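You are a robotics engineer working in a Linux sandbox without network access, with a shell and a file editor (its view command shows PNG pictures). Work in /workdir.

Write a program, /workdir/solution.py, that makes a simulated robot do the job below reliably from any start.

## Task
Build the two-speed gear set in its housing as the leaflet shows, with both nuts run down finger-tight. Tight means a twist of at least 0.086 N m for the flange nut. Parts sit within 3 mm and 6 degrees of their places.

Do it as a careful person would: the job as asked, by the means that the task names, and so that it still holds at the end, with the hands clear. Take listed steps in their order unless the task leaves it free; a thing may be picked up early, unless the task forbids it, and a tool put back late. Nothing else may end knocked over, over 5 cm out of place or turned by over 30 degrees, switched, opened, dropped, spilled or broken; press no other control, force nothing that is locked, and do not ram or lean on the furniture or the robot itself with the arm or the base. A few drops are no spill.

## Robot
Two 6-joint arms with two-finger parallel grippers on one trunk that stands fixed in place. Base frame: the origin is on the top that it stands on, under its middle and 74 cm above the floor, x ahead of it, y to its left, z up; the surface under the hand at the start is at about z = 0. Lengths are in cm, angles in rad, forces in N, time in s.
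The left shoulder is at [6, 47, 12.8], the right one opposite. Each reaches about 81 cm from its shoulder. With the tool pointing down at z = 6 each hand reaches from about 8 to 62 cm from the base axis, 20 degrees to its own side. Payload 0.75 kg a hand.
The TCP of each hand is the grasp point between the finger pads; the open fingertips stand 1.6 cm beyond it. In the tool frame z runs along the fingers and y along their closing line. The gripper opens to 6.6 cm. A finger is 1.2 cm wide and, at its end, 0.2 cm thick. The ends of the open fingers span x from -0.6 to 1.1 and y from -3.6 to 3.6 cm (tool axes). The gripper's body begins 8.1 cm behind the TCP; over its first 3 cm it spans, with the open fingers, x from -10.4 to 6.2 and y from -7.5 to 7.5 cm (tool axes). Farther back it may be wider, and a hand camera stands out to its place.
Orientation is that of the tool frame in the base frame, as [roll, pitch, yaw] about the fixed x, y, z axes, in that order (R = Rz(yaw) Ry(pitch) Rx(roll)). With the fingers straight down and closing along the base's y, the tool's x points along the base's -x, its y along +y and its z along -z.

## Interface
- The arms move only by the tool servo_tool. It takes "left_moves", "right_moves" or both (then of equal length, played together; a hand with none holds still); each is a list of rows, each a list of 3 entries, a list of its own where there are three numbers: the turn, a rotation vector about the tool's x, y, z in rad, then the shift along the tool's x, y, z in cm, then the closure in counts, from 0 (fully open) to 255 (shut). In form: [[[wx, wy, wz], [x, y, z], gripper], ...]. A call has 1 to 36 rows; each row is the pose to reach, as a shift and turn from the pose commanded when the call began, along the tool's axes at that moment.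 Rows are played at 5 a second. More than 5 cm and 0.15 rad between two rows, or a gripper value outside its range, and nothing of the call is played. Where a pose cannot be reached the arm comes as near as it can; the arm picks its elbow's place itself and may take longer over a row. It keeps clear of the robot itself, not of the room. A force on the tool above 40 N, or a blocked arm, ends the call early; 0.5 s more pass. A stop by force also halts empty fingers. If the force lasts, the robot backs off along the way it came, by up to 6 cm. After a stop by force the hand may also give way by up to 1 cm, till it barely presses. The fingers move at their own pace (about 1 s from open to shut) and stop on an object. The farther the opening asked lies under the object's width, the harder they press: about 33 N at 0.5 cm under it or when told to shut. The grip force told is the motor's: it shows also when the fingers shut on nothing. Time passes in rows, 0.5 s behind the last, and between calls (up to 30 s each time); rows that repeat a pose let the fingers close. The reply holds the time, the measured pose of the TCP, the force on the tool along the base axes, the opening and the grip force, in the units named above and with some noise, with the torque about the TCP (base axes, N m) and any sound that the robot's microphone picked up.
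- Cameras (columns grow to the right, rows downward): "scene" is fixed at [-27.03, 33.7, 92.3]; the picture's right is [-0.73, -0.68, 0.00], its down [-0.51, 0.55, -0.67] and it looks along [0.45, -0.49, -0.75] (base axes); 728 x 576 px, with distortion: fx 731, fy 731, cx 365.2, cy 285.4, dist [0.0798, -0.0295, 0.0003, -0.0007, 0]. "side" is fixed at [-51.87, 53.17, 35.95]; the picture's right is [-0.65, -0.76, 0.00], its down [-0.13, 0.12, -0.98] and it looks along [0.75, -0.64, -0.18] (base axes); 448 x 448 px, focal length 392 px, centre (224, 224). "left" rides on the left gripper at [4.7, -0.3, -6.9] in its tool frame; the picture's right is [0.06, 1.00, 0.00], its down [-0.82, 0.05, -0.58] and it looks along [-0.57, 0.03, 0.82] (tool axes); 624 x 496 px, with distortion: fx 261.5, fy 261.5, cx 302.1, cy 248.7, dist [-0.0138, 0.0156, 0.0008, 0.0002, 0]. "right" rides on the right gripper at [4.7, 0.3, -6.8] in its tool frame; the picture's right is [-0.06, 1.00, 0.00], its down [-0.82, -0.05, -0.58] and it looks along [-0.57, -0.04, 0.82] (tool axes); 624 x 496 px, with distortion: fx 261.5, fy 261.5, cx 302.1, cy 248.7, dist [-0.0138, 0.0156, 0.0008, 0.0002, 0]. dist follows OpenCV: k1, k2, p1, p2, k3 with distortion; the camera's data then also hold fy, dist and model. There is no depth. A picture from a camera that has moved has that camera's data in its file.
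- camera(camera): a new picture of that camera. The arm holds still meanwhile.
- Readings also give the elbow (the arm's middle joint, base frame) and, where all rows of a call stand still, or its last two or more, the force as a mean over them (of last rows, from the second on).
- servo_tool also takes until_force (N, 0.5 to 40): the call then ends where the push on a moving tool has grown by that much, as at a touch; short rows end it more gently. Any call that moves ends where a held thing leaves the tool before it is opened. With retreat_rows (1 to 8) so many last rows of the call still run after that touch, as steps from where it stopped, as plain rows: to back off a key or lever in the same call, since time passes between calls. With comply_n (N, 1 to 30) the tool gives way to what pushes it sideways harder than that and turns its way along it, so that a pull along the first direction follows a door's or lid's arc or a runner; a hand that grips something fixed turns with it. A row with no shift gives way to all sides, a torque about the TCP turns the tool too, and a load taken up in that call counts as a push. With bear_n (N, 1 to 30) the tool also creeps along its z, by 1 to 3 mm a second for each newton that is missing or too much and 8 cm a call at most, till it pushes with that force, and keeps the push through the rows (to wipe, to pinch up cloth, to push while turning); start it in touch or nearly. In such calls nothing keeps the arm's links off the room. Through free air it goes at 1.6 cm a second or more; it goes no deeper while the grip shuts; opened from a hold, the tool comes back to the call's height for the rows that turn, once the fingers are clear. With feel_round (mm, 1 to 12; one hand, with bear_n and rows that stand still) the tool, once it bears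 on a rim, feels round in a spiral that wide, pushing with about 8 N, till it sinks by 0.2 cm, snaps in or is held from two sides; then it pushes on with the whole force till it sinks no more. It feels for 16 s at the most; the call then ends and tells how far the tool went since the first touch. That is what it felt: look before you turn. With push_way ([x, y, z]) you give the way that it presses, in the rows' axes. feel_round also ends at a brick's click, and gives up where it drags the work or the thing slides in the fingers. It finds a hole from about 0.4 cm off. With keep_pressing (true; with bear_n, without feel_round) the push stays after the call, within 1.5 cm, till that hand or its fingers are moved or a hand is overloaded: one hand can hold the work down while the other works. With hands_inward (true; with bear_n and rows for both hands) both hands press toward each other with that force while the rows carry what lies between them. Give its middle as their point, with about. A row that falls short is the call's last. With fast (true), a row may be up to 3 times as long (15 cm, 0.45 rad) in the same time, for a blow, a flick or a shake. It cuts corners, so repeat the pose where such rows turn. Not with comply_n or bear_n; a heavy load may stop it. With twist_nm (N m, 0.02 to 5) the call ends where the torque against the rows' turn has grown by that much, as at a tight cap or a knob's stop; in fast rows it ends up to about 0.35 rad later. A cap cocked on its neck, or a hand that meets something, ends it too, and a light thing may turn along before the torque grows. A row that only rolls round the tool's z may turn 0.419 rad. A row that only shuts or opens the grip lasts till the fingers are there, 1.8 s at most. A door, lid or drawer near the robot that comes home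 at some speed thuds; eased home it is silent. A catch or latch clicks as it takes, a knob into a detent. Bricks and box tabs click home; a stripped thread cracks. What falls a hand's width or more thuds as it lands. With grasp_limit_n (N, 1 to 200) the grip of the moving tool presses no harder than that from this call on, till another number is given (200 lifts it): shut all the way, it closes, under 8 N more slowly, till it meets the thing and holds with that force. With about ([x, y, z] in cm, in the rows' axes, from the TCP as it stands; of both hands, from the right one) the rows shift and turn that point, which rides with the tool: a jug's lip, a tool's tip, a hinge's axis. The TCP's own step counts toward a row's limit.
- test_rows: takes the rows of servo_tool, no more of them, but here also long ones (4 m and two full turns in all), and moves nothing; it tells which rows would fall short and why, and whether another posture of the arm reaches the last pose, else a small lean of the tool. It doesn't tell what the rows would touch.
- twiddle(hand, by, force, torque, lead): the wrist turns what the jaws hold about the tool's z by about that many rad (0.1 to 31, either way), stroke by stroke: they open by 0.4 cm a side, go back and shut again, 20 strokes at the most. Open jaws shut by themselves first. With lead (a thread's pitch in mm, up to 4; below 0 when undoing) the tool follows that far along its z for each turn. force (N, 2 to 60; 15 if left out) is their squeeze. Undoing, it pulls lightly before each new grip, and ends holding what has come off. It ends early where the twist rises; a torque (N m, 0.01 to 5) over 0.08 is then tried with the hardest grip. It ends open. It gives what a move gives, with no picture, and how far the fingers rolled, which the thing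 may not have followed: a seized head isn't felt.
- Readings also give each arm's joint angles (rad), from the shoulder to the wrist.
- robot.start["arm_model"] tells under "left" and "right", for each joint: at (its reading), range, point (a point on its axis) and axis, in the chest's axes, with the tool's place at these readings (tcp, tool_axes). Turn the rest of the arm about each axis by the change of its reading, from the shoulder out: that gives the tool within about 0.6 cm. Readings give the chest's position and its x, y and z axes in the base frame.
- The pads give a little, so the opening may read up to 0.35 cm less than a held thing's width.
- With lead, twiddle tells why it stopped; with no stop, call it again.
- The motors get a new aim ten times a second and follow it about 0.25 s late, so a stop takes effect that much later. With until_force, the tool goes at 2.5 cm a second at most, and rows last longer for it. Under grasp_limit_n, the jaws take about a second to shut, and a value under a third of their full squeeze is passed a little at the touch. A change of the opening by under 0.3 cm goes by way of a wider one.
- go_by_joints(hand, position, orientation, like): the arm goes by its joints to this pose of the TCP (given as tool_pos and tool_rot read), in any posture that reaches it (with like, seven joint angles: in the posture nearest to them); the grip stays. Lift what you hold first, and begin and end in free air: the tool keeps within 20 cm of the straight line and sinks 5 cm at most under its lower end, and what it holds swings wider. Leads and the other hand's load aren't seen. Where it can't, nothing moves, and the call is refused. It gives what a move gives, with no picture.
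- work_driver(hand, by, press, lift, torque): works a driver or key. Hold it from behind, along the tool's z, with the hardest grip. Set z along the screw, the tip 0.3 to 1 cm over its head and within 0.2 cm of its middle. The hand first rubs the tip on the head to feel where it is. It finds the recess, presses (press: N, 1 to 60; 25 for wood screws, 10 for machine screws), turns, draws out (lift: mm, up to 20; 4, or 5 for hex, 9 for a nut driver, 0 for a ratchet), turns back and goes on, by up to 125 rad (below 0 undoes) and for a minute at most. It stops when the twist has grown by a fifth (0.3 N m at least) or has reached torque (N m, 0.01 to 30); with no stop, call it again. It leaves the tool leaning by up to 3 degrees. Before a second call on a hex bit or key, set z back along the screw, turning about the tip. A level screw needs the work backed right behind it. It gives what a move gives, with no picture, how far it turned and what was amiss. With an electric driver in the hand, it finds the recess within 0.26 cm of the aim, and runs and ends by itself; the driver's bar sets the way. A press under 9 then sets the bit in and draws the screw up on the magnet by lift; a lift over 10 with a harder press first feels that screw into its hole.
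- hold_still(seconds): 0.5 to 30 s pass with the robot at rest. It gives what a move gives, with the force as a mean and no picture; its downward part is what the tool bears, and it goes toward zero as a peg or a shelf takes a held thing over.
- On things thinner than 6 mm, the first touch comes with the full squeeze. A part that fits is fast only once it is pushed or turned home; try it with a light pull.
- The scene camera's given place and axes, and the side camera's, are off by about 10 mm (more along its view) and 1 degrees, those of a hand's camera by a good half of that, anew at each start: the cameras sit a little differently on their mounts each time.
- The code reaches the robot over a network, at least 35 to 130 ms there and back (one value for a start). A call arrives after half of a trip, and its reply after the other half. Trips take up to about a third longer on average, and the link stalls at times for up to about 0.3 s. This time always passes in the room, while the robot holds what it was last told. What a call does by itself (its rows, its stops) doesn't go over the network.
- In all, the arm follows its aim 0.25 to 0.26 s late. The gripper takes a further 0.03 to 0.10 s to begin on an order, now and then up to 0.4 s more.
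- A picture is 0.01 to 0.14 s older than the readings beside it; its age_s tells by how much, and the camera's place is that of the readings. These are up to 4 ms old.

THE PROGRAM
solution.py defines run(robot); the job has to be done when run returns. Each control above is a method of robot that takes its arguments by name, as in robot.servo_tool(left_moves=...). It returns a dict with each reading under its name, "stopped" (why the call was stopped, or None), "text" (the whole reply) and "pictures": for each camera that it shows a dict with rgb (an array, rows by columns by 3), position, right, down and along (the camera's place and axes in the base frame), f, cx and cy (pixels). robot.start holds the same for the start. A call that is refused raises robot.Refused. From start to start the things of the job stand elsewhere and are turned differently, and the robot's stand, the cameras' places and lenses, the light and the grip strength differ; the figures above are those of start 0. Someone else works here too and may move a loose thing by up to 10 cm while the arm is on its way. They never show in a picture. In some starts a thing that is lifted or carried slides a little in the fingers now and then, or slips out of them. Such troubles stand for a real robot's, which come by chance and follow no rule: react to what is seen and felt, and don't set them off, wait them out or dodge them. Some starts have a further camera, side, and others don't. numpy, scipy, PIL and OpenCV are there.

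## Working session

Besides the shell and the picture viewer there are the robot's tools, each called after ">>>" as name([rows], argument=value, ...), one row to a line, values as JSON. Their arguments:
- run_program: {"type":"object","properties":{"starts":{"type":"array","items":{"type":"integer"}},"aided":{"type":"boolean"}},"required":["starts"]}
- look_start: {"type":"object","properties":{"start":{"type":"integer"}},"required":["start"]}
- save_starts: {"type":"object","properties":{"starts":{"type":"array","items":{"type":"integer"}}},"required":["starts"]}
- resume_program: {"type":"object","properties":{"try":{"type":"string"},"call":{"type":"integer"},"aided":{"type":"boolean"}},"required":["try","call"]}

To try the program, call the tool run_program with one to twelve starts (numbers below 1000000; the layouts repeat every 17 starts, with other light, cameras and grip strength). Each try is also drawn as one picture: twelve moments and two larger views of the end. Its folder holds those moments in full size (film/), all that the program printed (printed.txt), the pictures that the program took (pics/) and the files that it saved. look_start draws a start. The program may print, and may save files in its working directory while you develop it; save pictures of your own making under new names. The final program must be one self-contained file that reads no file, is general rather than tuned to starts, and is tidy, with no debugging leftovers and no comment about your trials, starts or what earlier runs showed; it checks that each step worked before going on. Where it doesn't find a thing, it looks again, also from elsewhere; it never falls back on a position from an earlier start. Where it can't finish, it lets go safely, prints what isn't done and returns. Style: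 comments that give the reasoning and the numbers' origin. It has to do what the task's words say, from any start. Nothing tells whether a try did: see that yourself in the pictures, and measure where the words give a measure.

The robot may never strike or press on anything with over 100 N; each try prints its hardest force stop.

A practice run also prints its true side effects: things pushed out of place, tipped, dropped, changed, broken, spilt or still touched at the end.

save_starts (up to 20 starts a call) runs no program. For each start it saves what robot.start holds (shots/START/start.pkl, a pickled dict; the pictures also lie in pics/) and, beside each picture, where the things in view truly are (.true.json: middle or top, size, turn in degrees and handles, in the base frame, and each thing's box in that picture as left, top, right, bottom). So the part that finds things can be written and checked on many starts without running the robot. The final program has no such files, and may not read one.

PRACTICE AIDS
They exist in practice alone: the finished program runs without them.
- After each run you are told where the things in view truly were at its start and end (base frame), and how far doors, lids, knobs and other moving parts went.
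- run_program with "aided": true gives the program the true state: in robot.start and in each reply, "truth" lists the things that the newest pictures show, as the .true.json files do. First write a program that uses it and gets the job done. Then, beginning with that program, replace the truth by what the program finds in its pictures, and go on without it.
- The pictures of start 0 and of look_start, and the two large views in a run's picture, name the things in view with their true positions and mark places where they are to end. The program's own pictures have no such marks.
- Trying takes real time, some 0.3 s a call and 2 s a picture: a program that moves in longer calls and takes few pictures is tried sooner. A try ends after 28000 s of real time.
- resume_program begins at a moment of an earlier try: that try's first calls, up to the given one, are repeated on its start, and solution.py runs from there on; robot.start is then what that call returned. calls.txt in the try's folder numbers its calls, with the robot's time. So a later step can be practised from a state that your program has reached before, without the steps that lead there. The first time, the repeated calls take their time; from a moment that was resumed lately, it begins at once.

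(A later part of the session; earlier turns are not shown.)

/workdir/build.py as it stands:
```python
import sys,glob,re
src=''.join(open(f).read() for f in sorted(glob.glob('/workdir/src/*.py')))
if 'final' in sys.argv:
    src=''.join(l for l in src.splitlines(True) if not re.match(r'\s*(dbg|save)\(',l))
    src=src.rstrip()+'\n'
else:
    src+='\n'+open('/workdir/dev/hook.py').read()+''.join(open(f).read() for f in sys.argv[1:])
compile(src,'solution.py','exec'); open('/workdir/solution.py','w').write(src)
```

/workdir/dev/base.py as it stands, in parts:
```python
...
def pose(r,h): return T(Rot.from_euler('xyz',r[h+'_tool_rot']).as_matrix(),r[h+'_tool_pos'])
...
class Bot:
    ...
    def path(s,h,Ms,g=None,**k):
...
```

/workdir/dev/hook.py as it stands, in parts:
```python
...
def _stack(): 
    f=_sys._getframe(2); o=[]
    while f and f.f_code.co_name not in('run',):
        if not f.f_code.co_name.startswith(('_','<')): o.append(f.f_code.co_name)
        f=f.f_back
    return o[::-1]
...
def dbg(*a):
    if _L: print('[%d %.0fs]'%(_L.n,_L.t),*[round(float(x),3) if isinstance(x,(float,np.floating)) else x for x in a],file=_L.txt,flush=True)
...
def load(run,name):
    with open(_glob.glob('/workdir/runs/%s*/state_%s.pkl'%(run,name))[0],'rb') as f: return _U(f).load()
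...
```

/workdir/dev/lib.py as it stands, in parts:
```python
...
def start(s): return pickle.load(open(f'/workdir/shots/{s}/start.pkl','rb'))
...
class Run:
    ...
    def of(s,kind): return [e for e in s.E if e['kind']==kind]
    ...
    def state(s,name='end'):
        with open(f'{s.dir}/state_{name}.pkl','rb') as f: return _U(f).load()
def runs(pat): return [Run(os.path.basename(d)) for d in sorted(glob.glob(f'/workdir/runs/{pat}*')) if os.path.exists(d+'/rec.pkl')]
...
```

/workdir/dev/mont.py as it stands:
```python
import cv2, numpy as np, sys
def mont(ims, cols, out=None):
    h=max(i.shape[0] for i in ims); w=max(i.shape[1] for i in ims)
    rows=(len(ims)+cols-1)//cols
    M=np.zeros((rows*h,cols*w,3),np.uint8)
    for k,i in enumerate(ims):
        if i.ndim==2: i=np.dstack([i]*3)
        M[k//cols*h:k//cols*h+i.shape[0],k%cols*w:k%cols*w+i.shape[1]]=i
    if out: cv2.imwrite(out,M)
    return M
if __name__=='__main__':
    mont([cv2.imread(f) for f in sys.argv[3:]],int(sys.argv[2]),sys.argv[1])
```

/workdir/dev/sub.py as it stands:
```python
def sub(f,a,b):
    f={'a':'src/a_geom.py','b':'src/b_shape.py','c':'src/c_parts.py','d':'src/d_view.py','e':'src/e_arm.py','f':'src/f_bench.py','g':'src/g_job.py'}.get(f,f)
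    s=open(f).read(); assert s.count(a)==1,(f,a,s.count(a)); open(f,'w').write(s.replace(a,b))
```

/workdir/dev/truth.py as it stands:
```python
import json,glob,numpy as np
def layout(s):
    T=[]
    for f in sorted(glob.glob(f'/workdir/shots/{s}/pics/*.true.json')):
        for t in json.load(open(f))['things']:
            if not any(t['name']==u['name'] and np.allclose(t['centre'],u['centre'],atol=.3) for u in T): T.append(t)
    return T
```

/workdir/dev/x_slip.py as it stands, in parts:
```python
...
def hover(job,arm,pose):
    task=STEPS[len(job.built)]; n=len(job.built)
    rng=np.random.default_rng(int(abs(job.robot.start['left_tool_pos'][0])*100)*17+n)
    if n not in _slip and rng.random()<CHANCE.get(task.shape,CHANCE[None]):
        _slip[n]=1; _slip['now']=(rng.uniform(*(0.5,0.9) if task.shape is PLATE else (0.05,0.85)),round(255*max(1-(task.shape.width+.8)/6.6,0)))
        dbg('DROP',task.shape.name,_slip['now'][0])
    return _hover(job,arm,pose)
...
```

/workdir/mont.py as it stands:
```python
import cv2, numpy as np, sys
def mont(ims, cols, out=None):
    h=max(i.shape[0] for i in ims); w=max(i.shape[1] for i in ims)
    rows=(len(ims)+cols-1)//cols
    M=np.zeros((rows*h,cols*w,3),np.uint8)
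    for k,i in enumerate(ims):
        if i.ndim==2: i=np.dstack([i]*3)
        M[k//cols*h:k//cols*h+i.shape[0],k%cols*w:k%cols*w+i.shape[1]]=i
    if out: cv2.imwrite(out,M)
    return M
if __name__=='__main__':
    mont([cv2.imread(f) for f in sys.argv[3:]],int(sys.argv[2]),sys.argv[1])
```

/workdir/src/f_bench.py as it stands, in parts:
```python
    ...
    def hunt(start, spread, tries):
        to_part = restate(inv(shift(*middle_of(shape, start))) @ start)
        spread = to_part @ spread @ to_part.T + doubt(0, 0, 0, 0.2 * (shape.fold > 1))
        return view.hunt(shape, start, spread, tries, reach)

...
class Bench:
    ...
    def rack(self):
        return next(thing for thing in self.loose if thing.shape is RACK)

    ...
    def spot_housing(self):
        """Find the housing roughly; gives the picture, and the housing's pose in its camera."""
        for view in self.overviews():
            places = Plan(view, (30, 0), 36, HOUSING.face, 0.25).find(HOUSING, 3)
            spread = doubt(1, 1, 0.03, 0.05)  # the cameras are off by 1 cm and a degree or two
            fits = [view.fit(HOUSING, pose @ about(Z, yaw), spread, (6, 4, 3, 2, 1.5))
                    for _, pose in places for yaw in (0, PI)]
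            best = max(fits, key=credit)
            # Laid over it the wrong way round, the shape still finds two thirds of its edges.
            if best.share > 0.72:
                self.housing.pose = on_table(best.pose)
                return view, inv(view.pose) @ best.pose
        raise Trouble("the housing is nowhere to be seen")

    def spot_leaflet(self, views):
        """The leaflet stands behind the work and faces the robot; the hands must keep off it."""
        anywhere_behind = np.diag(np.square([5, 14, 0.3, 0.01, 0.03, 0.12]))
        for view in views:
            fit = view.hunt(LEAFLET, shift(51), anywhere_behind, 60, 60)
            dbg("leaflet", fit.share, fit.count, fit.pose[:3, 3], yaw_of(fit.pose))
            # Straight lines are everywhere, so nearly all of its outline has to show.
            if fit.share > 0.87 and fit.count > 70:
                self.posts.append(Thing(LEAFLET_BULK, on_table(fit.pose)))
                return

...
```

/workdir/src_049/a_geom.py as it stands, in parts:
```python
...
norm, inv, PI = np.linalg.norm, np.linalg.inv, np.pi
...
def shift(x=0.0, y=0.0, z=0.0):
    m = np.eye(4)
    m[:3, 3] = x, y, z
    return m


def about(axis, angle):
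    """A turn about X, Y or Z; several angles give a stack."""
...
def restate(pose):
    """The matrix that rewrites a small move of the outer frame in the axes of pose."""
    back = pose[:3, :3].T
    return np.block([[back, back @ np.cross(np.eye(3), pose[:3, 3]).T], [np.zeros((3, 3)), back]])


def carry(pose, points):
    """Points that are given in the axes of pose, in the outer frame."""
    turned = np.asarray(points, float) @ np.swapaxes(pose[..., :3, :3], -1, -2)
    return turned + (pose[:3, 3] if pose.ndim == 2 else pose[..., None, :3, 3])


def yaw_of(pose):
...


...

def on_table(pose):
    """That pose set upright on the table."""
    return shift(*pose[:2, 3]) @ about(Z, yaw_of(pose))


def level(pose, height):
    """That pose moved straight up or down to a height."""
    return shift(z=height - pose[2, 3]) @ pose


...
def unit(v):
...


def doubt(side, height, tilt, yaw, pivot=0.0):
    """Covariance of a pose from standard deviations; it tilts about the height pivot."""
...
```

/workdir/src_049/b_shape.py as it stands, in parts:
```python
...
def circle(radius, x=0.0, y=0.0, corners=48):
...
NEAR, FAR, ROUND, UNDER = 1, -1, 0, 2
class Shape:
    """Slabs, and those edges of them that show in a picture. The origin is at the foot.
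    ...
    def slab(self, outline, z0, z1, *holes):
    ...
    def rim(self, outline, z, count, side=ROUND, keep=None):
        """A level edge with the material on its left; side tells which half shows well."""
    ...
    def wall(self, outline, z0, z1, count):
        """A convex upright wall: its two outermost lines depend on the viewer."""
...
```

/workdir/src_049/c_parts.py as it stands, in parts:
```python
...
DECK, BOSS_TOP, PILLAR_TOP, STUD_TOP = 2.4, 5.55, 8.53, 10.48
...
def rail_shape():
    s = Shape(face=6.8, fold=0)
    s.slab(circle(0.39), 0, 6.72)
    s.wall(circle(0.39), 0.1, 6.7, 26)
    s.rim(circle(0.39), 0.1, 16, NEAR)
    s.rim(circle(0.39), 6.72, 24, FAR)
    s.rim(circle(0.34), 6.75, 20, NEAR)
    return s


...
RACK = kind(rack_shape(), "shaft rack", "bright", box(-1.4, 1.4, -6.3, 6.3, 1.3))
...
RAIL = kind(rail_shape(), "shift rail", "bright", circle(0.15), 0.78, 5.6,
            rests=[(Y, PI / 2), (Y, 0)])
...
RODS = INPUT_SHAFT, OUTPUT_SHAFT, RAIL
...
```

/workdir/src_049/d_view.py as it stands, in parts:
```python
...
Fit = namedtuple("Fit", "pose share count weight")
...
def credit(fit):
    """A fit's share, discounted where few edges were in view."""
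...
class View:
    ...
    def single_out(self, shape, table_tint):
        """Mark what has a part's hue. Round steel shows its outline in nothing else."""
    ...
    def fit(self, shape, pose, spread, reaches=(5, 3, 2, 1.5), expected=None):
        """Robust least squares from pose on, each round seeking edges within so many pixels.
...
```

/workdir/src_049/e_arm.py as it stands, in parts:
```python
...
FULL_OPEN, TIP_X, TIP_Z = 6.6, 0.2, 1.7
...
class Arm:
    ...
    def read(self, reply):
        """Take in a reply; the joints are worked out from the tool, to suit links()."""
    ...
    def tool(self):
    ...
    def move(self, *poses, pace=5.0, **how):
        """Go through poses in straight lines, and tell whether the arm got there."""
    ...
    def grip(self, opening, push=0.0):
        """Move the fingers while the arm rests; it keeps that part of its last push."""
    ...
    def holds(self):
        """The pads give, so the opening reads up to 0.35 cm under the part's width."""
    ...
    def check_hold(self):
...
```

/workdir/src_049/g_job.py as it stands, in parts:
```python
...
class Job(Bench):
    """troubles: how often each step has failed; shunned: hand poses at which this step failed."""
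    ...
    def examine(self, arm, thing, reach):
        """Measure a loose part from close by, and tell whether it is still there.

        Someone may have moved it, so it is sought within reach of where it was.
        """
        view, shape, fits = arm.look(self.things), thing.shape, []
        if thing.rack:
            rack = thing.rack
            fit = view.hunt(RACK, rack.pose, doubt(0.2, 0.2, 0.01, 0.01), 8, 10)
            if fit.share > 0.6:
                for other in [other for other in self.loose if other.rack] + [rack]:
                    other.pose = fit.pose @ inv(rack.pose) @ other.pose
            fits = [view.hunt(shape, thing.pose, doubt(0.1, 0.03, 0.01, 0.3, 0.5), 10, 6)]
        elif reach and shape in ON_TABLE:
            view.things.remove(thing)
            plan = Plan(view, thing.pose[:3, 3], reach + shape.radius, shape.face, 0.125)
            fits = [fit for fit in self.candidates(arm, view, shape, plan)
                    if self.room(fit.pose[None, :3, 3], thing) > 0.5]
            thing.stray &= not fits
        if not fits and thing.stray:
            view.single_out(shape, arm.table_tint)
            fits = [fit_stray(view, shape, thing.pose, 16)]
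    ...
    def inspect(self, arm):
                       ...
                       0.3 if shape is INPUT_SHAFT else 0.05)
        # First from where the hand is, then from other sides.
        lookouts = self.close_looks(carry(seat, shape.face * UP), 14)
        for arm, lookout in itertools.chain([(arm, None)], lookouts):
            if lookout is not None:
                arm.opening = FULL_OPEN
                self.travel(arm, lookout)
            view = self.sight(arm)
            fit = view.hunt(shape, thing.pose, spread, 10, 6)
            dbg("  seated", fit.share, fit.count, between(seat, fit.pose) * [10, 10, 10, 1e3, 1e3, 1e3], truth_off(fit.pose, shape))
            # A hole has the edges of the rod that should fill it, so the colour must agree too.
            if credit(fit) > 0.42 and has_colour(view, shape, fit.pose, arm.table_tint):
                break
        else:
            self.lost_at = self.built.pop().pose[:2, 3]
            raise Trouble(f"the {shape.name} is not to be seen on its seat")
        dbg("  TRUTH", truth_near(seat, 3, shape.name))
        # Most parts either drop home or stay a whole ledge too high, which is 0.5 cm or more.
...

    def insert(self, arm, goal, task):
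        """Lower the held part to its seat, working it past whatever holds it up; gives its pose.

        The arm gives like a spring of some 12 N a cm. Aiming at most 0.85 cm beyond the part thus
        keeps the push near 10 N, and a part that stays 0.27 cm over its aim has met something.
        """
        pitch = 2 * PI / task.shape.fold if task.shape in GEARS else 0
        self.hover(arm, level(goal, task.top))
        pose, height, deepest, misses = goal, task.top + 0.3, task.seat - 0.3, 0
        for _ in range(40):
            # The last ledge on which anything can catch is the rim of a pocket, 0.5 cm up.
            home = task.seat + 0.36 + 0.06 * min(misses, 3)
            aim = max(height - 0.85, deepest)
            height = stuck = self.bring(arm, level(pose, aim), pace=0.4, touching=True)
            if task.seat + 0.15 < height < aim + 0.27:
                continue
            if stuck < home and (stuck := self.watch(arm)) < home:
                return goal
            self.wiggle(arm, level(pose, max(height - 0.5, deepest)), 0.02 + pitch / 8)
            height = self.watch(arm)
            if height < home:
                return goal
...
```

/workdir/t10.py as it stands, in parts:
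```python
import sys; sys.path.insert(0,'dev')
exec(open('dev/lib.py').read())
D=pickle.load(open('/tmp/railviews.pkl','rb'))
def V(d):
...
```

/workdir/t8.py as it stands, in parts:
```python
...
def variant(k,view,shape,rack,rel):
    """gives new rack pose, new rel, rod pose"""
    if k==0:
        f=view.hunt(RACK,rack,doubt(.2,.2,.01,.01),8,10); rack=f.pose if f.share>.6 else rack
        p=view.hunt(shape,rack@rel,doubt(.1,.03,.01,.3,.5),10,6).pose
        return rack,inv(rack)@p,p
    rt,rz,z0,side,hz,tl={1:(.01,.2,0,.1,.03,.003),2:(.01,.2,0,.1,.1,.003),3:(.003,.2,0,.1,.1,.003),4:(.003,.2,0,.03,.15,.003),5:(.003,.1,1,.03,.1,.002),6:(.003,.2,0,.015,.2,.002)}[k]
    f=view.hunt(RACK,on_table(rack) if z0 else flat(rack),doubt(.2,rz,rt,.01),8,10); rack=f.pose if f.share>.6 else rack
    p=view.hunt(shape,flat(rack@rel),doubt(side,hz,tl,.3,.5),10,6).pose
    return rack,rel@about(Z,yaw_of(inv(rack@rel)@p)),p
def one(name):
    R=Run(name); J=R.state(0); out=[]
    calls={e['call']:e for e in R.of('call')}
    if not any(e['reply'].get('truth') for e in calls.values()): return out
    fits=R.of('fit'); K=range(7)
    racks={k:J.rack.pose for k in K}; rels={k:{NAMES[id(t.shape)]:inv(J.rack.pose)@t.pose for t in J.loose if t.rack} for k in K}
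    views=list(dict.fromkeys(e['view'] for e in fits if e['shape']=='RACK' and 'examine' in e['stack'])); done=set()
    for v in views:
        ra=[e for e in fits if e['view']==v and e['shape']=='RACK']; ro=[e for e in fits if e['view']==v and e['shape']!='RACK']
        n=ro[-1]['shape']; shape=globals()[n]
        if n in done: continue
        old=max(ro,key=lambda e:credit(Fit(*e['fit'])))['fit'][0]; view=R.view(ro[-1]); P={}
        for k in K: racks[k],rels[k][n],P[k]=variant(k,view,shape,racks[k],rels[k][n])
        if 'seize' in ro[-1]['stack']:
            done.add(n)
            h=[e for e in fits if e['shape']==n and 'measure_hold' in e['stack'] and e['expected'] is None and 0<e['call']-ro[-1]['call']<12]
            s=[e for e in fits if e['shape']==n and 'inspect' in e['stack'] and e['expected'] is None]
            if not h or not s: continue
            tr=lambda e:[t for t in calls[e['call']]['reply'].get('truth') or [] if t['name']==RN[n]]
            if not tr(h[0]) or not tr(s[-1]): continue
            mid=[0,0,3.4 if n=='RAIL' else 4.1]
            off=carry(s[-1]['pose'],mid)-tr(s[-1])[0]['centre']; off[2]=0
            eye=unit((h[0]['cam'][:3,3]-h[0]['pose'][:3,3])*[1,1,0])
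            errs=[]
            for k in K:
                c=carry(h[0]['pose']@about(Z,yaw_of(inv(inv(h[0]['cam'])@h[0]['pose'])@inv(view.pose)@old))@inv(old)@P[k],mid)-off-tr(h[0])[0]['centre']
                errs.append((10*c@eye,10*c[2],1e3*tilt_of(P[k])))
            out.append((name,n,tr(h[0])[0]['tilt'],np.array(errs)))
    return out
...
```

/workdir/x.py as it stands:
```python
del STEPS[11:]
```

View /workdir/v/railtops.png

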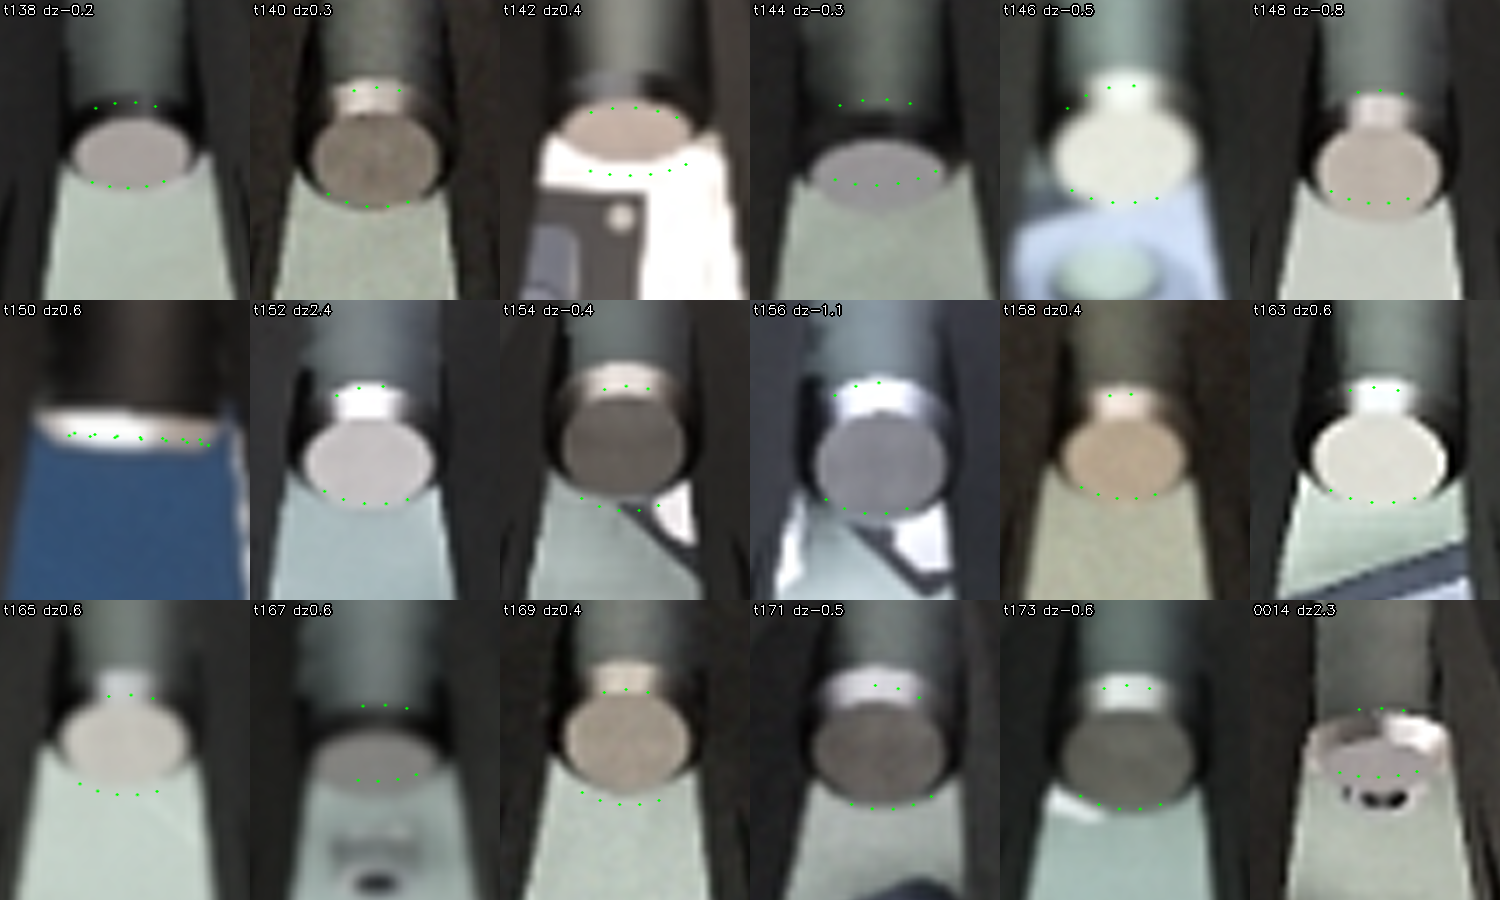

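```bash
cd /workdir && cat > t12.py <<'EOF'
exec(open('t10.py').read().split("if __name__")[0])
from multiprocessing import Pool
cv2.setNumThreads(1)
def model(k):
    if k==0: return RAIL
    r,rt,zc,a,b={1:(.395,.32,6.72,ROUND,ROUND),2:(.395,.32,6.72,NEAR,ROUND),3:(.40,.32,6.72,NEAR,ROUND),4:(.40,.33,6.72,NEAR,ROUND),5:(.40,.33,6.72,None,ROUND)}[k]
    s=Shape(face=6.8,fold=0); s.slab(circle(r),0,zc); s.wall(circle(r),.1,6.7,26); s.rim(circle(r),.1,16,NEAR)
    if a is not None: s.rim(circle(r),zc,24,a)
    s.rim(circle(rt),6.8,20,b); s.grip_height=5.6; return s
M=[model(k) for k in range(6)]
def measure(v,shape,tool,hold):
    slides=restate(shift(-TIP_X,0,.4-TIP_Z)@hold)*[1,0,1,0,.6,0]; fits=[]
    for size,tries,reach in (.08,6,8),(.4,40,24):
        sp=doubt(.04,.02,.01,.5*size,5.6)+size**2*slides@slides.T
        fits.append(v.hunt(shape,tool@hold,sp,tries,reach))
    return fits
def one(d):
    v=V(d); p=d['e']['pose']; tool=v.pose@inv(d['tool']['cam'])@d['tool']['tool']; hold=inv(tool)@p
    eye=unit((v.pose[:3,3]-p[:3,3])*[1,1,0]); out=[]
    for s in M:
        out.append([(f.share,f.count,10*(carry(f.pose,[0,0,3.4])[2]-d['t']['centre'][2]),10*(f.pose[:3,3]-p[:3,3])@eye,1e3*(f.pose[:3,2]-p[:3,2])@eye) for f in measure(v,s,tool,hold)])
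    return d['run'],np.array(out)
if __name__=='__main__':
    H=[d for d in D if d['kind']=='held' and d['run'][-3:] not in ('152','014')]
    with Pool(2) as p: O=p.map(one,H,1)
    pickle.dump(O,open('/tmp/railheld.pkl','wb')); A=np.array([o[1] for o in O])
    for k in range(len(M)):
        for j in (0,1): a=A[:,k,j]; print(k,'near wide'.split()[j],'share %.2f'%a[:,0].mean(),'z,foot,tilt median',np.median(a[:,2:],0).round(1),'rms',np.sqrt((a[:,2:]**2).mean(0)).round(1),'max',abs(a[:,2:]).max(0).round(1),'tilt>30:',(abs(a[:,4])>30).sum(),'of',len(a))
EOF
time OMP_NUM_THREADS=1 timeout 550 python t12.py
```

```text
0 near share 0.82 z,foot,tilt median [  0.1   0.7 -10.9] rms [ 0.6  1.7 27. ] max [ 1.7  7.1 95.2] tilt>30: 10 of 66
0 wide share 0.84 z,foot,tilt median [ 2.4  1.2 14.8] rms [ 2.7  1.9 31.7] max [  5.5   6.4 119.1] tilt>30: 15 of 66
1 near share 0.82 z,foot,tilt median [ 0.2  0.5 -8.9] rms [ 0.6  1.2 18.4] max [ 1.3  5.5 75. ] tilt>30: 4 of 66
1 wide share 0.81 z,foot,tilt median [ 0.8  0.8 -3.6] rms [ 1.8  2.6 35.6] max [  8.1  15.5 210.2] tilt>30: 7 of 66
2 near share 0.82 z,foot,tilt median [ 0.2  0.6 -9.1] rms [ 0.5  1.2 19.3] max [ 1.2  4.3 67.3] tilt>30: 6 of 66
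2 wide share 0.82 z,foot,tilt median [ 1.   0.9 -3.1] rms [ 2.3  1.8 24.7] max [13.4  6.4 77.9] tilt>30: 9 of 66
3 near share 0.82 z,foot,tilt median [ 0.1  0.4 -8.8] rms [ 0.5  1.4 21.8] max [ 1.4  5.4 74.6] tilt>30: 7 of 66
3 wide share 0.82 z,foot,tilt median [ 0.2  0.4 -9.1] rms [ 1.2  1.5 27. ] max [ 4.5  6.2 96.3] tilt>30: 11 of 66
4 near share 0.81 z,foot,tilt median [ 0.1  0.4 -8.7] rms [ 0.5  1.2 21.3] max [ 1.6  4.1 68.8] tilt>30: 8 of 66
4 wide share 0.81 z,foot,tilt median [ 0.2  0.4 -7.6] rms [ 1.9  3.6 69.8] max [  9.4  24.  510.8] tilt>30: 6 of 66
5 near share 0.83 z,foot,tilt median [-0.2  0.4 -8.4] rms [ 0.6  1.3 22.1] max [ 1.7  5.4 75.8] tilt>30: 7 of 66
5 wide share 0.84 z,foot,tilt median [ -0.3   0.1 -15.1] rms [ 2.5  4.5 77. ] max [ 14.6  31.4 553.4] tilt>30: 11 of 66
real	0m51.107s
user	1m40.813s
sys	0m0.145s
```

```bash
cd /workdir && cat > t13.py <<'EOF'
exec(open('t12.py').read().split("\nif __name__")[0])
O=pickle.load(open('/tmp/railheld.pkl','rb')); by={}
for r,a in O: by.setdefault(r,[]).append(a)
def choose(a):
    n,w=a
    if n[0]>.72 and abs(n[4])<30: return n
    return w if (w[0]-n[0])*min(n[1],w[1])**.5>.8 else n
for k in range(6):
    E=np.array([min((choose(a[k]) for a in A[:2]),key=lambda f:abs(f[3]))[2:] for A in by.values()])
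    print(k,len(E),'rms',np.sqrt((E**2).mean(0)).round(1),'max',abs(E).max(0).round(1))
# other uses
G={}
for R in runs('046')+runs('048')+runs('049')+runs('050')+runs('054'):
    F=[e for e in R.of('fit') if e['shape']=='RAIL']
    S=[e for e in R.of('fit') if 'thinness' in e['stack']]
    if S:
        v=R.view(S[0]); row=[]
        for k in 0,3:
            t=[v.fit(M[k],S[i]['pose'],S[i]['spread']).share-S[i+1]['fit'][1] for i in (0,2)]; row.append(t[1]-t[0])
        G.setdefault('sort',[]).append(np.array(row)*np.sign(row[0]))
    for use in 'inspect','fit_stray':
        for view in dict.fromkeys(e['view'] for e in F if use in e['stack']):
            e=max((e for e in F if e['view']==view and use in e['stack']),key=lambda e:credit(Fit(*e['fit'])))
            if e['fit'][1]<.55: continue
            v=R.view(dict(e,covers=e['covers'][:6]))
            if use=='fit_stray': v.single_out(RAIL,[a for a in R.state(0).arms if a.side in view][0].table_tint)
            p=e['expected'] if use=='inspect' and e['expected'] is not None else e['pose'] if use=='inspect' else e['fit'][0]
            f=[v.hunt(M[k],p,e['spread'],10,6) for k in (0,3)]
            G.setdefault(use,[]).append([credit(x) for x in f]+[10*(x.pose[2,3]-p[2,3]) for x in f])
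for k,a in G.items(): a=np.array(a); print(k,len(a),'mean',a.mean(0).round(2),'min',a.min(0).round(2),'max',a.max(0).round(2))
EOF
time OMP_NUM_THREADS=1 timeout 550 python t13.py; sed -n 60,125p src/f_bench.py; sed -n '/def holds/,/^$/p;/def check_hold/,/^$/p;/def grip(/,/^$/p' src/e_arm.py
```

```text
0 33 rms [ 1.1  0.9 13.6] max [ 5.3  3.5 43.1]
1 33 rms [ 0.6  0.7 10.6] max [ 1.3  1.3 26.7]
2 33 rms [ 0.6  0.6 10. ] max [ 1.2  1.2 24.9]
3 33 rms [ 0.5  0.6 10.5] max [ 1.4  1.2 26. ]
4 33 rms [ 0.6  0.6 11.1] max [ 1.6  1.1 29.4]
5 33 rms [ 0.6  0.5 10.6] max [ 1.7  1.  16.4]
sort 35 mean [0.93 0.97] min [0.64 0.77] max [1.28 1.21]
inspect 36 mean [0.57 0.55 1.31 0.59] min [ 0.42  0.38 -0.8  -1.3 ] max [0.68 0.65 2.74 1.67]
fit_stray 54 mean [0.64 0.59 0.77 2.12] min [  0.43   0.23  -8.87 -11.93] max [ 0.83  0.77  9.27 15.26]
    rest = shift(*-carry(rest, shape.corners).mean(0)[:2]) @ rest
    points, ways = shape.edges(carry(inv(rest), 50 * UP))
    points = carry(rest, points)
    flat = Shape(face=points[:, 2].mean())
    flat.edge(np.insert(points[:, :2], 2, flat.face, 1), ways @ rest[:3, :3].T)
    return flat, rest


def middle_of(shape, pose):
    return carry(pose, (shape.corners.min(0) + shape.corners.max(0)) / 2)


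def settled(shape, pose):
    """The nearest pose in which the part rests on the table, if there is one close by."""
    rolls = about(Z, shape.headings * (shape.fold != 1))
    ups = np.vstack([(rest @ rolls)[:, 2, :3] for rest in shape.rests]) @ pose[:3, :3].T
    middle = shift(*middle_of(shape, pose))
    flat = middle @ turn(np.cross(ups[ups[:, 2].argmax()], UP)) @ inv(middle) @ pose
    gap = carry(flat, shape.corners)[:, 2].min()
    return shift(z=-gap) @ flat if gap < 0.6 and ups[:, 2].max() > 0.9 else pose


def fit_stray(view, shape, pose, reach):
    """A fallen part most likely lies flat; it is let tilt only where that fits clearly better."""
    def hunt(start, spread, tries):
        to_part = restate(inv(shift(*middle_of(shape, start))) @ start)
        spread = to_part @ spread @ to_part.T + doubt(0, 0, 0, 0.2 * (shape.fold > 1))
        return view.hunt(shape, start, spread, tries, reach)

    flat = hunt(settled(shape, pose), doubt(0.4, 0.05, 0.005, 0.15), 8)
    tilted = hunt(pose, doubt(0.4, 0.5, 0.2, 0.15), 16)
    sunk = carry(tilted.pose, shape.corners)[:, 2].min() < -0.35
    return flat if sunk or credit(tilted) < credit(flat) + 0.1 else tilted


def has_colour(view, shape, pose, table_tint=None):
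    """Whether a part's colour shows there; the table (best that round it) cancels the light."""
    if table_tint is None:
        table_tint = np.median(ground_tints(view, shape, pose, 1.2), 0)
    # A polished top may mirror the lamp or the dark hand. So the sleeve is judged by its wall,
    # and the nut, the collar and the fork, whose outlines are unlike any other, may look so too.
    tints = view.tints(carry(pose, shape.inside if shape is SLEEVE else shape.patch), (shape, pose))
    colours = shape.colour, {NUT: "dark", COLLAR: "dark", FORK: "bright"}.get(shape)
    light, red, blue = np.median(tints, 0) - table_tint
    # The limits lie midway between the materials' values.
    if max(red, -blue) > 0.22:
        return ("red" if red > -blue else "bronze") in colours
    # Black and grey parts stay bluish even where they glare.
    return ("bright" if light - 3 * blue > -0.35 else "dark") in colours


class Bench:
    """What is known of the table.

    posts: obstacles that are no part of the job; working: the arm that went to the work last;
    lost_at: where a part was last seen before it went missing.
    """

    def __init__(self, robot):
        self.robot = robot
        self.arms = [Arm(robot, side) for side in SHOULDERS]
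        self.housing = Thing(HOUSING, np.eye(4))
        self.trunk = [Thing(TRUNK, shift(2.2) @ about(Y, -0.32)), Thing(TRUNK_FOOT, np.eye(4))]
        self.posts = self.trunk + [Thing(ARM_FOOT, shift(*at[:2])) for at in SHOULDERS.values()]
        self.loose, self.built = [], []
        self.working, self.lost_at = self.arms[0], None
    def grip(self, opening, push=0.0):
        """Move the fingers while the arm rests; it keeps that part of its last push."""
        self.opening = opening
        self.play([push * self.aim + (1 - push) * self.aim_for(self.joints)])

    def holds(self):
        """The pads give, so the opening reads up to 0.35 cm under the part's width."""
        return -0.4 < self.width - self.held.shape.width < 0.3

    def check_hold(self):
        if not self.holds():
            raise Trouble(f"the {self.held.shape.name} is not in the fingers")

real	0m28.919s
user	0m26.146s
sys	0m2.532s
```

```bash
cd /workdir && python - <<'EOF'
s=open('t12.py').read()
a=s.index("def model(k)"); b=s.index("M=[model")
s=s[:a]+'''def model(k):
    if k==0: return RAIL
    r,rims={1:(.4,[(.4,6.72,24,NEAR),(.32,6.8,20,ROUND)]),2:(.4,[(.4,6.72,16,NEAR),(.32,6.8,14,ROUND)]),3:(.4,[(.36,6.78,24,FAR),(.32,6.8,20,NEAR)]),4:(.4,[(.36,6.78,24,FAR),(.4,6.72,20,NEAR)]),5:(.4,[(.36,6.78,24,FAR),(.4,6.72,12,NEAR),(.32,6.8,12,NEAR)])}[k]
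    s=Shape(face=6.8,fold=0); s.slab(circle(r),0,6.72); s.wall(circle(r),.1,6.7,26); s.rim(circle(r),.1,16,NEAR)
    for q,z,n,side in rims: s.rim(circle(q),z,n,side)
    s.grip_height=5.6; return s
'''+s[b:]
open('t12.py','w').write(s)
s=open('t13.py').read().replace("for k in 0,3:","for k in range(6):").replace("for k in (0,3)]","for k in range(6)]")
s=s.replace("print(k,len(a),'mean',a.mean(0).round(2),'min',a.min(0).round(2),'max',a.max(0).round(2))","print(k,len(a),'\\n mean',a.mean(0).round(2),'\\n p10',np.percentile(a,10,0).round(2),'\\n min',a.min(0).round(2))")
open('t13.py','w').write(s)
EOF
OMP_NUM_THREADS=1 python t12.py && OMP_NUM_THREADS=1 python t13.py
```

```text
0 near share 0.82 z,foot,tilt median [  0.1   0.7 -10.9] rms [ 0.6  1.7 27. ] max [ 1.7  7.1 95.2] tilt>30: 10 of 66
0 wide share 0.84 z,foot,tilt median [ 2.4  1.2 14.8] rms [ 2.7  1.9 31.7] max [  5.5   6.4 119.1] tilt>30: 15 of 66
1 near share 0.82 z,foot,tilt median [ 0.1  0.4 -8.8] rms [ 0.5  1.4 21.8] max [ 1.4  5.4 74.6] tilt>30: 7 of 66
1 wide share 0.82 z,foot,tilt median [ 0.2  0.4 -9.1] rms [ 1.2  1.5 27. ] max [ 4.5  6.2 96.3] tilt>30: 11 of 66
2 near share 0.83 z,foot,tilt median [ 0.1  0.5 -9.3] rms [ 0.6  1.2 19.5] max [ 1.7  5.4 75.8] tilt>30: 5 of 66
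2 wide share 0.83 z,foot,tilt median [ 0.4  0.4 -9.2] rms [ 2.7  4.3 80.3] max [ 19.6  33.6 624.3] tilt>30: 8 of 66
3 near share 0.83 z,foot,tilt median [-0.2  0.3 -7.7] rms [ 0.6  1.2 19.9] max [ 1.7  5.4 74.6] tilt>30: 5 of 66
3 wide share 0.84 z,foot,tilt median [ -0.4   0.2 -11.4] rms [ 2.   2.2 36.6] max [  6.8  14.6 180. ] tilt>30: 13 of 66
4 near share 0.84 z,foot,tilt median [-0.   0.4 -6.4] rms [ 0.6  1.2 20.7] max [ 2.   5.7 91.5] tilt>30: 8 of 66
4 wide share 0.85 z,foot,tilt median [ 0.   0.4 -5.9] rms [ 1.8  2.2 46.2] max [  7.5  14.6 191.2] tilt>30: 14 of 66
5 near share 0.83 z,foot,tilt median [-0.1  0.4 -7.2] rms [ 0.6  1.2 18. ] max [ 1.5  5.4 74.6] tilt>30: 4 of 66
5 wide share 0.83 z,foot,tilt median [-0.2  0.2 -8.5] rms [ 2.   2.2 32.2] max [ 10.8  14.5 181.7] tilt>30: 9 of 66
0 33 rms [ 1.1  0.9 13.6] max [ 5.3  3.5 43.1]
1 33 rms [ 0.5  0.6 10.5] max [ 1.4  1.2 26. ]
2 33 rms [ 0.5  0.6 10.2] max [ 1.   1.2 26.1]
3 33 rms [ 0.6  0.5 11.1] max [ 1.7  1.2 26.1]
4 33 rms [0.5 0.5 8.4] max [ 1.4  1.2 25.7]
5 33 rms [0.5 0.5 8.6] max [ 1.4  1.2 25.4]
sort 35 
 mean [0.93 0.97 0.95 0.88 0.96 0.94] 
 p10 [0.77 0.86 0.81 0.7  0.82 0.78] 
 min [0.64 0.77 0.71 0.66 0.69 0.68]
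inspect 36 
 mean [ 0.57  0.55  0.51  0.49  0.58  0.53  1.31  0.59  0.51  0.2  -0.14 -0.28] 
 p10 [ 0.49  0.5   0.46  0.44  0.49  0.45  0.17 -0.16 -0.08 -1.08 -0.79 -0.99] 
 min [ 0.42  0.38  0.4   0.36  0.39  0.38 -0.8  -1.3  -1.17 -1.7  -1.61 -1.35]
fit_stray 54 
 mean [0.64 0.59 0.59 0.6  0.62 0.6  0.77 2.12 1.76 1.5  1.51 1.85] 
 p10 [ 0.53  0.45  0.46  0.49  0.51  0.46 -2.29 -2.46 -3.28 -3.21 -3.62 -3.95] 
 min [  0.43   0.23   0.25   0.2    0.36   0.16  -8.87 -11.93  -8.45 -12.16 -11.73 -11.86]
```

```bash
cd /workdir && cp -r src src_052 && cat dev/sub.py && cat dev/x_slip.py | head -50 && python - <<'EOF'
exec(open('dev/sub.py').read())
sub('c','''    s.slab(circle(0.39), 0, 6.72)
    s.wall(circle(0.39), 0.1, 6.7, 26)
    s.rim(circle(0.39), 0.1, 16, NEAR)
    s.rim(circle(0.39), 6.72, 24, FAR)
    s.rim(circle(0.34), 6.75, 20, NEAR)
''','''    s.slab(circle(0.4), 0, 6.72)
    s.wall(circle(0.4), 0.1, 6.7, 26)
    s.rim(circle(0.4), 0.1, 16, NEAR)
    s.rim(circle(0.4), 6.72, 20, NEAR)
    s.rim(circle(0.36), 6.78, 24, FAR)
''')
sub('a','''def on_table(pose):
    """That pose set upright on the table."""
    return shift(*pose[:2, 3]) @ about(Z, yaw_of(pose))
''','''def upright(pose):
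    """That pose without its tilt."""
    return shift(*pose[:3, 3]) @ about(Z, yaw_of(pose))
''')
sub('f','on_table(best.pose)','level(upright(best.pose), 0)')
sub('f','on_table(fit.pose)','level(upright(fit.pose), 0)')
sub('g','''            rack = thing.rack
            fit = view.hunt(RACK, rack.pose, doubt(0.2, 0.2, 0.01, 0.01), 8, 10)
''','''            rack = thing.rack
            fit = view.hunt(RACK, upright(rack.pose), doubt(0.2, 0.2, 0.01, 0.01), 8, 10)
''')
sub('g','''            fits = [view.hunt(shape, thing.pose, doubt(0.1, 0.03, 0.01, 0.3, 0.5), 10, 6)]
''','''            # A rod stands straight in its hole. Seen along it, an error in distance would pass
            # for a lean, and the rod would then be held askew; so hardly any lean is allowed.
            fits = [view.hunt(shape, upright(thing.pose), doubt(0.1, 0.03, 0.003, 0.3), 10, 6)]
''')
sub('g','''    def insert(self, arm, goal, task):
        """Lower the held part to its seat, working it past whatever holds it up; gives its pose.
''','''    def insert(self, arm, goal, task):
        """Carry the held part over its seat and lower it; gives the pose in which to expect it."""
        self.hover(arm, level(goal, task.top))
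        try:
            return self.lower(arm, goal, task)
        except Trouble:
            # A rod that leaves the fingers in its bore has most likely dropped home.
            if task.shape in RODS and (arm.tool @ arm.hold)[2, 3] < task.top and not arm.holds():
                return goal
            raise

    def lower(self, arm, goal, task):
        """Lower the held part to its seat, working it past whatever holds it up; gives its pose.
''')
sub('g','''else 0
        self.hover(arm, level(goal, task.top))
        pose, height,''','''else 0
        pose, height,''')
sub('g','''            fit = view.hunt(shape, thing.pose, spread, 10, 6)
            dbg("  seated"''','''            # The rail's sides fit at any height, and it may have stopped on top of its boss.
            poses = [thing.pose] + [level(thing.pose, BOSS_TOP)] * (shape is RAIL)
            fit = max((view.hunt(shape, pose, spread, 10, 6) for pose in poses),
                      key=lambda fit: fit.share)
            dbg("  seated"''')
EOF
cat > t14.py <<'EOF'
exec(open('t10.py').read().split("if __name__")[0])
for d in D:
    if d['kind']=='seat':
        v=V(d); e=d['e']; f=[v.hunt(RAIL,p,e['spread'],10,6) for p in (e['pose'],level(e['pose'],BOSS_TOP))]
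        print(d['run'][-4:],'%.2f/%d %.2f/%d'%(f[0].share,f[0].count,f[1].share,f[1].count),'!!' if f[1].share>f[0].share-.15 else '',end=' | ')
EOF
python t14.py; python - <<'EOF'
s=open('/workdir/t8.py').read()
a=s.index("    rt,rz,z0"); b=s.index("def one")
s=s[:a]+'''    f=view.hunt(RACK,upright(rack),doubt(.2,.2,.01,.01),8,10); rack=f.pose if f.share>.6 else rack
    p=view.hunt(shape,upright(rack@rel),doubt(.1,.03,.003,.3),10,6).pose
    return rack,inv(rack)@p,p
'''+s[b:].replace("K=range(7)","K=range(2)")
open('/workdir/t8.py','w').write(s)
EOF
echo; OMP_NUM_THREADS=1 python t8.py
```

```text
def sub(f,a,b):
    f={'a':'src/a_geom.py','b':'src/b_shape.py','c':'src/c_parts.py','d':'src/d_view.py','e':'src/e_arm.py','f':'src/f_bench.py','g':'src/g_job.py'}.get(f,f)
    s=open(f).read(); assert s.count(a)==1,(f,a,s.count(a)); open(f,'w').write(s.replace(a,b))
# dev only: the fingers open for a moment in mid-carry
_hover=Job.hover; _ga=_Log.__getattr__; _slip={}
def hover(job,arm,pose):
    task=STEPS[len(job.built)]; n=len(job.built)
    rng=np.random.default_rng(int(abs(job.robot.start['left_tool_pos'][0])*100)*17+n)
    if n not in _slip and rng.random()<CHANCE.get(task.shape,CHANCE[None]):
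        _slip[n]=1; _slip['now']=(rng.uniform(*(0.5,0.9) if task.shape is PLATE else (0.05,0.85)),round(255*max(1-(task.shape.width+.8)/6.6,0)))
        dbg('DROP',task.shape.name,_slip['now'][0])
    return _hover(job,arm,pose)
Job.hover=hover
def _ga2(s,n):
    f=_ga(s,n)
    if n!='servo_tool': return f
    def _g(**k):
        rows=k.get('left_moves') or k.get('right_moves')
        if 'now' in _slip and rows[0][2]==255:
            u,c=_slip.pop('now'); i=min(int(u*len(rows)),len(rows)-4)
            for r in rows[i:i+3]: r[2]=c
        return f(**k)
    return _g
_Log.__getattr__=_ga2
t138 0.93/41 0.55/55  | t139 0.88/42 0.52/65  | t140 0.86/42 0.59/63  | t141 0.86/42 0.48/60  | t142 0.68/41 0.35/55  | t143 0.88/41 0.48/58  | t144 0.76/41 0.54/56  | t145 0.88/40 0.50/64  | t146 0.88/43 0.57/63  | t147 0.86/42 0.55/62  | t148 0.83/41 0.48/64  | t149 0.88/40 0.59/58  | t150 0.71/41 0.47/55  | t151 0.88/42 0.43/53  | t152 0.79/43 0.61/66  | t153 0.78/40 0.47/59  | t153 0.90/39 0.52/56  | t154 0.86/43 0.46/57  | t155 0.83/42 0.56/57  | t156 0.88/42 0.54/61  | t157 0.79/43 0.40/60  | t158 0.86/42 0.55/60  | t159 0.85/41 0.37/59  | t163 0.90/42 0.54/56  | t164 0.80/45 0.39/59  | t165 0.85/41 0.54/59  | t166 0.90/41 0.47/59  | t167 0.80/41 0.56/55  | t168 0.90/40 0.47/64  | t169 0.86/42 0.46/61  | t170 0.84/43 0.77/64 !! | t171 0.90/42 0.44/63  | t172 0.72/40 0.57/51  | t173 0.86/42 0.44/61  | t174 0.79/42 0.47/58  | 0014 0.95/39 0.60/58  | 
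INPUT_SHAFT 20
   0 mean [0.4 0.1 6.1] sd [0.6 0.5 3.5] max [ 1.9  1.2 16. ]
   1 mean [0.5 0.3 3. ] sd [0.6 0.5 1.4] max [1.9 1.2 6.3]
OUTPUT_SHAFT 22
   0 mean [-0.   0.4  6.6] sd [0.8 2.3 4.1] max [ 2.  10.8 15.1]
   1 mean [0.1 0.4 2.8] sd [0.8 2.3 1.4] max [ 1.7 10.9  6.4]
RAIL 20
   0 mean [-0.6 -0.1 13.6] sd [ 0.9  0.8 10. ] max [ 2.7  2.1 52. ]
   1 mean [-0.4 -0.4  1.1] sd [0.6 0.5 0.7] max [1.5 1.4 2.3]
048_start152 3 [[-0.7, 2.1, 52.0], [-1.2, -0.9, 0.6]]
054_start510014 3 [[2.7, 1.7, 24.4], [1.2, 0.2, 0.4]]
```

```bash
cd /workdir && python - <<'EOF'
exec(open('dev/sub.py').read())
sub('g','''            # The rail's sides fit at any height, and it may have stopped on top of its boss.
            poses = [thing.pose] + [level(thing.pose, BOSS_TOP)] * (shape is RAIL)
            fit = max((view.hunt(shape, pose, spread, 10, 6) for pose in poses),
                      key=lambda fit: fit.share)
''','''            fit = view.hunt(shape, thing.pose, spread, 10, 6)
            if shape is RAIL:  # its sides fit at any height, and it may have stopped on its boss
                high = view.hunt(shape, level(thing.pose, BOSS_TOP), spread, 10, 6)
                dbg("  high", fit.share, high.share)
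                fit = high if high.share > fit.share + 0.15 else fit
''')
import sys; sys.path.insert(0,'dev')
exec(open('dev/lib.py').read())
keys={}
for n,m in ('054_start510014',None),('048_start152',None),('050_start164',None),('050_start170',1),('046_start142',0),('046_start144',2),('050_start163',1):
    p=[p for k,p in Run(n).pics.items() if 'left' in k][0]; keys[(round(float(p['f']),1),round(float(p['cx']),1))]=m
print(keys)
open('x.py','w').write('''# dev only: rods leave the fingers in their bores
_KEYS=%r
_bring=Job.bring; _done=set()
def bring(job,arm,*poses,**how):
    h=_bring(job,arm,*poses,**how); shape=arm.held.shape
    p=job.robot.start['pictures']['left']; mode=_KEYS.get((round(float(p['f']),1),round(float(p['cx']),1)),int(p['cx']*10)%%3)
    if mode is not None and shape in RODS and shape not in _done and 'lower' in _stack() and 'put_down' not in _stack() and h<(7 if shape is RAIL else 2.8):
        _done.add(shape); dbg('DROP',shape.name,mode,h)
        if shape is RAIL and mode:
            way=job.built[-1].pose[:3,1]*(0.28 if mode==1 else -0.4)
            arm.move(shift(*way)@arm.tool,pace=0.4,touching=True)
        arm.grip(shape.width+1.2); arm.check_hold()
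    return h
Job.bring=bring
'''%keys)
EOF
python build.py x.py && python -c "import solution" && diff <(cat src_052/*.py) <(cat src/*.py)
```

```text
{(261.5, 302.1): 1}
89,91c89,91
< def on_table(pose):
<     """That pose set upright on the table."""
<     return shift(*pose[:2, 3]) @ about(Z, yaw_of(pose))
---
> def upright(pose):
>     """That pose without its tilt."""
>     return shift(*pose[:3, 3]) @ about(Z, yaw_of(pose))
409,413c409,413
<     s.slab(circle(0.39), 0, 6.72)
<     s.wall(circle(0.39), 0.1, 6.7, 26)
<     s.rim(circle(0.39), 0.1, 16, NEAR)
<     s.rim(circle(0.39), 6.72, 24, FAR)
<     s.rim(circle(0.34), 6.75, 20, NEAR)
---
>     s.slab(circle(0.4), 0, 6.72)
>     s.wall(circle(0.4), 0.1, 6.7, 26)
>     s.rim(circle(0.4), 0.1, 16, NEAR)
>     s.rim(circle(0.4), 6.72, 20, NEAR)
>     s.rim(circle(0.36), 6.78, 24, FAR)
1358c1358
<                 self.housing.pose = on_table(best.pose)
---
>                 self.housing.pose = level(upright(best.pose), 0)
1370c1370
<                 self.posts.append(Thing(LEAFLET_BULK, on_table(fit.pose)))
---
>                 self.posts.append(Thing(LEAFLET_BULK, level(upright(fit.pose), 0)))
1823c1823
<             fit = view.hunt(RACK, rack.pose, doubt(0.2, 0.2, 0.01, 0.01), 8, 10)
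---
>             fit = view.hunt(RACK, upright(rack.pose), doubt(0.2, 0.2, 0.01, 0.01), 8, 10)
1827c1827,1829
<             fits = [view.hunt(shape, thing.pose, doubt(0.1, 0.03, 0.01, 0.3, 0.5), 10, 6)]
---
>             # A rod stands straight in its hole. Seen along it, an error in distance would pass
>             # for a lean, and the rod would then be held askew; so hardly any lean is allowed.
>             fits = [view.hunt(shape, upright(thing.pose), doubt(0.1, 0.03, 0.003, 0.3), 10, 6)]
2000a2003,2006
>             if shape is RAIL:  # its sides fit at any height, and it may have stopped on its boss
>                 high = view.hunt(shape, level(thing.pose, BOSS_TOP), spread, 10, 6)
>                 dbg("  high", fit.share, high.share)
>                 fit = high if high.share > fit.share + 0.15 else fit
2034a2041,2051
>         """Carry the held part over its seat and lower it; gives the pose in which to expect it."""
>         self.hover(arm, level(goal, task.top))
>         try:
>             return self.lower(arm, goal, task)
>         except Trouble:
>             # A rod that leaves the fingers in its bore has most likely dropped home.
>             if task.shape in RODS and (arm.tool @ arm.hold)[2, 3] < task.top and not arm.holds():
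>                 return goal
>             raise
> 
>     def lower(self, arm, goal, task):
2041d2057
<         self.hover(arm, level(goal, task.top))
```

```bash
cd /workdir && python - <<'EOF'
import sys; sys.path.insert(0,'dev')
exec(open('dev/lib.py').read())
for n in '054_start510014','050_start167','048_start152','050_start169','050_start164','046_start147','050_start170','046_start142','046_start144','050_start163':
    c=Run(n).of('call')[0]; print(n,c['name'],list(c['args'])[:1],c['reply']['left_tool_pos'],c['reply']['right_tool_pos'])
EOF
```

```text
054_start510014 hold_still ['seconds'] [32.4, 26.41, 27.69] [28.61, -2.04, 25.19]
050_start167 hold_still ['seconds'] [28.62, 20.87, 27.74] [28.61, -2.57, 25.35]
048_start152 hold_still ['seconds'] [37.91, 30.73, 25.51] [28.82, -1.52, 24.88]
050_start169 hold_still ['seconds'] [35.28, 29.36, 25.55] [28.6, -2.99, 25.34]
050_start164 hold_still ['seconds'] [31.37, 16.34, 25.53] [32.8, -12.9, 25.46]
046_start147 hold_still ['seconds'] [29.58, 19.46, 25.61] [33.74, -10.1, 25.4]
050_start170 hold_still ['seconds'] [33.51, 11.18, 25.39] [31.21, -16.55, 28.05]
046_start142 hold_still ['seconds'] [34.13, 24.24, 25.56] [28.55, -3.25, 25.35]
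046_start144 hold_still ['seconds'] [30.94, 17.21, 25.53] [31.8, -15.15, 25.53]
050_start163 hold_still ['seconds'] [29.64, 19.33, 25.52] [34.59, -6.56, 25.31]
```

```bash
cd /workdir && python - <<'EOF'
s=open('x.py').read().split('\n')
s[1]="_KEYS={(32.4,26.41):None,(37.91,30.73):None,(31.37,16.34):None,(33.51,11.18):1,(34.13,24.24):0,(30.94,17.21):2,(29.64,19.33):1}"
s[5]="    p=np.array(job.robot.start['left_tool_pos'][:2]); mode=([m for k,m in _KEYS.items() if norm(p-k)<.15]+[int(p[0]*100)%3])[0]"
open('x.py','w').write('\n'.join(s))
EOF
cat x.py; python build.py x.py && python -c "import solution"
```

```text
# dev only: rods leave the fingers in their bores
_KEYS={(32.4,26.41):None,(37.91,30.73):None,(31.37,16.34):None,(33.51,11.18):1,(34.13,24.24):0,(30.94,17.21):2,(29.64,19.33):1}
_bring=Job.bring; _done=set()
def bring(job,arm,*poses,**how):
    h=_bring(job,arm,*poses,**how); shape=arm.held.shape
    p=np.array(job.robot.start['left_tool_pos'][:2]); mode=([m for k,m in _KEYS.items() if norm(p-k)<.15]+[int(p[0]*100)%3])[0]
    if mode is not None and shape in RODS and shape not in _done and 'lower' in _stack() and 'put_down' not in _stack() and h<(7 if shape is RAIL else 2.8):
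        _done.add(shape); dbg('DROP',shape.name,mode,h)
        if shape is RAIL and mode:
            way=job.built[-1].pose[:3,1]*(0.28 if mode==1 else -0.4)
            arm.move(shift(*way)@arm.tool,pace=0.4,touching=True)
        arm.grip(shape.width+1.2); arm.check_hold()
    return h
Job.bring=bring
```

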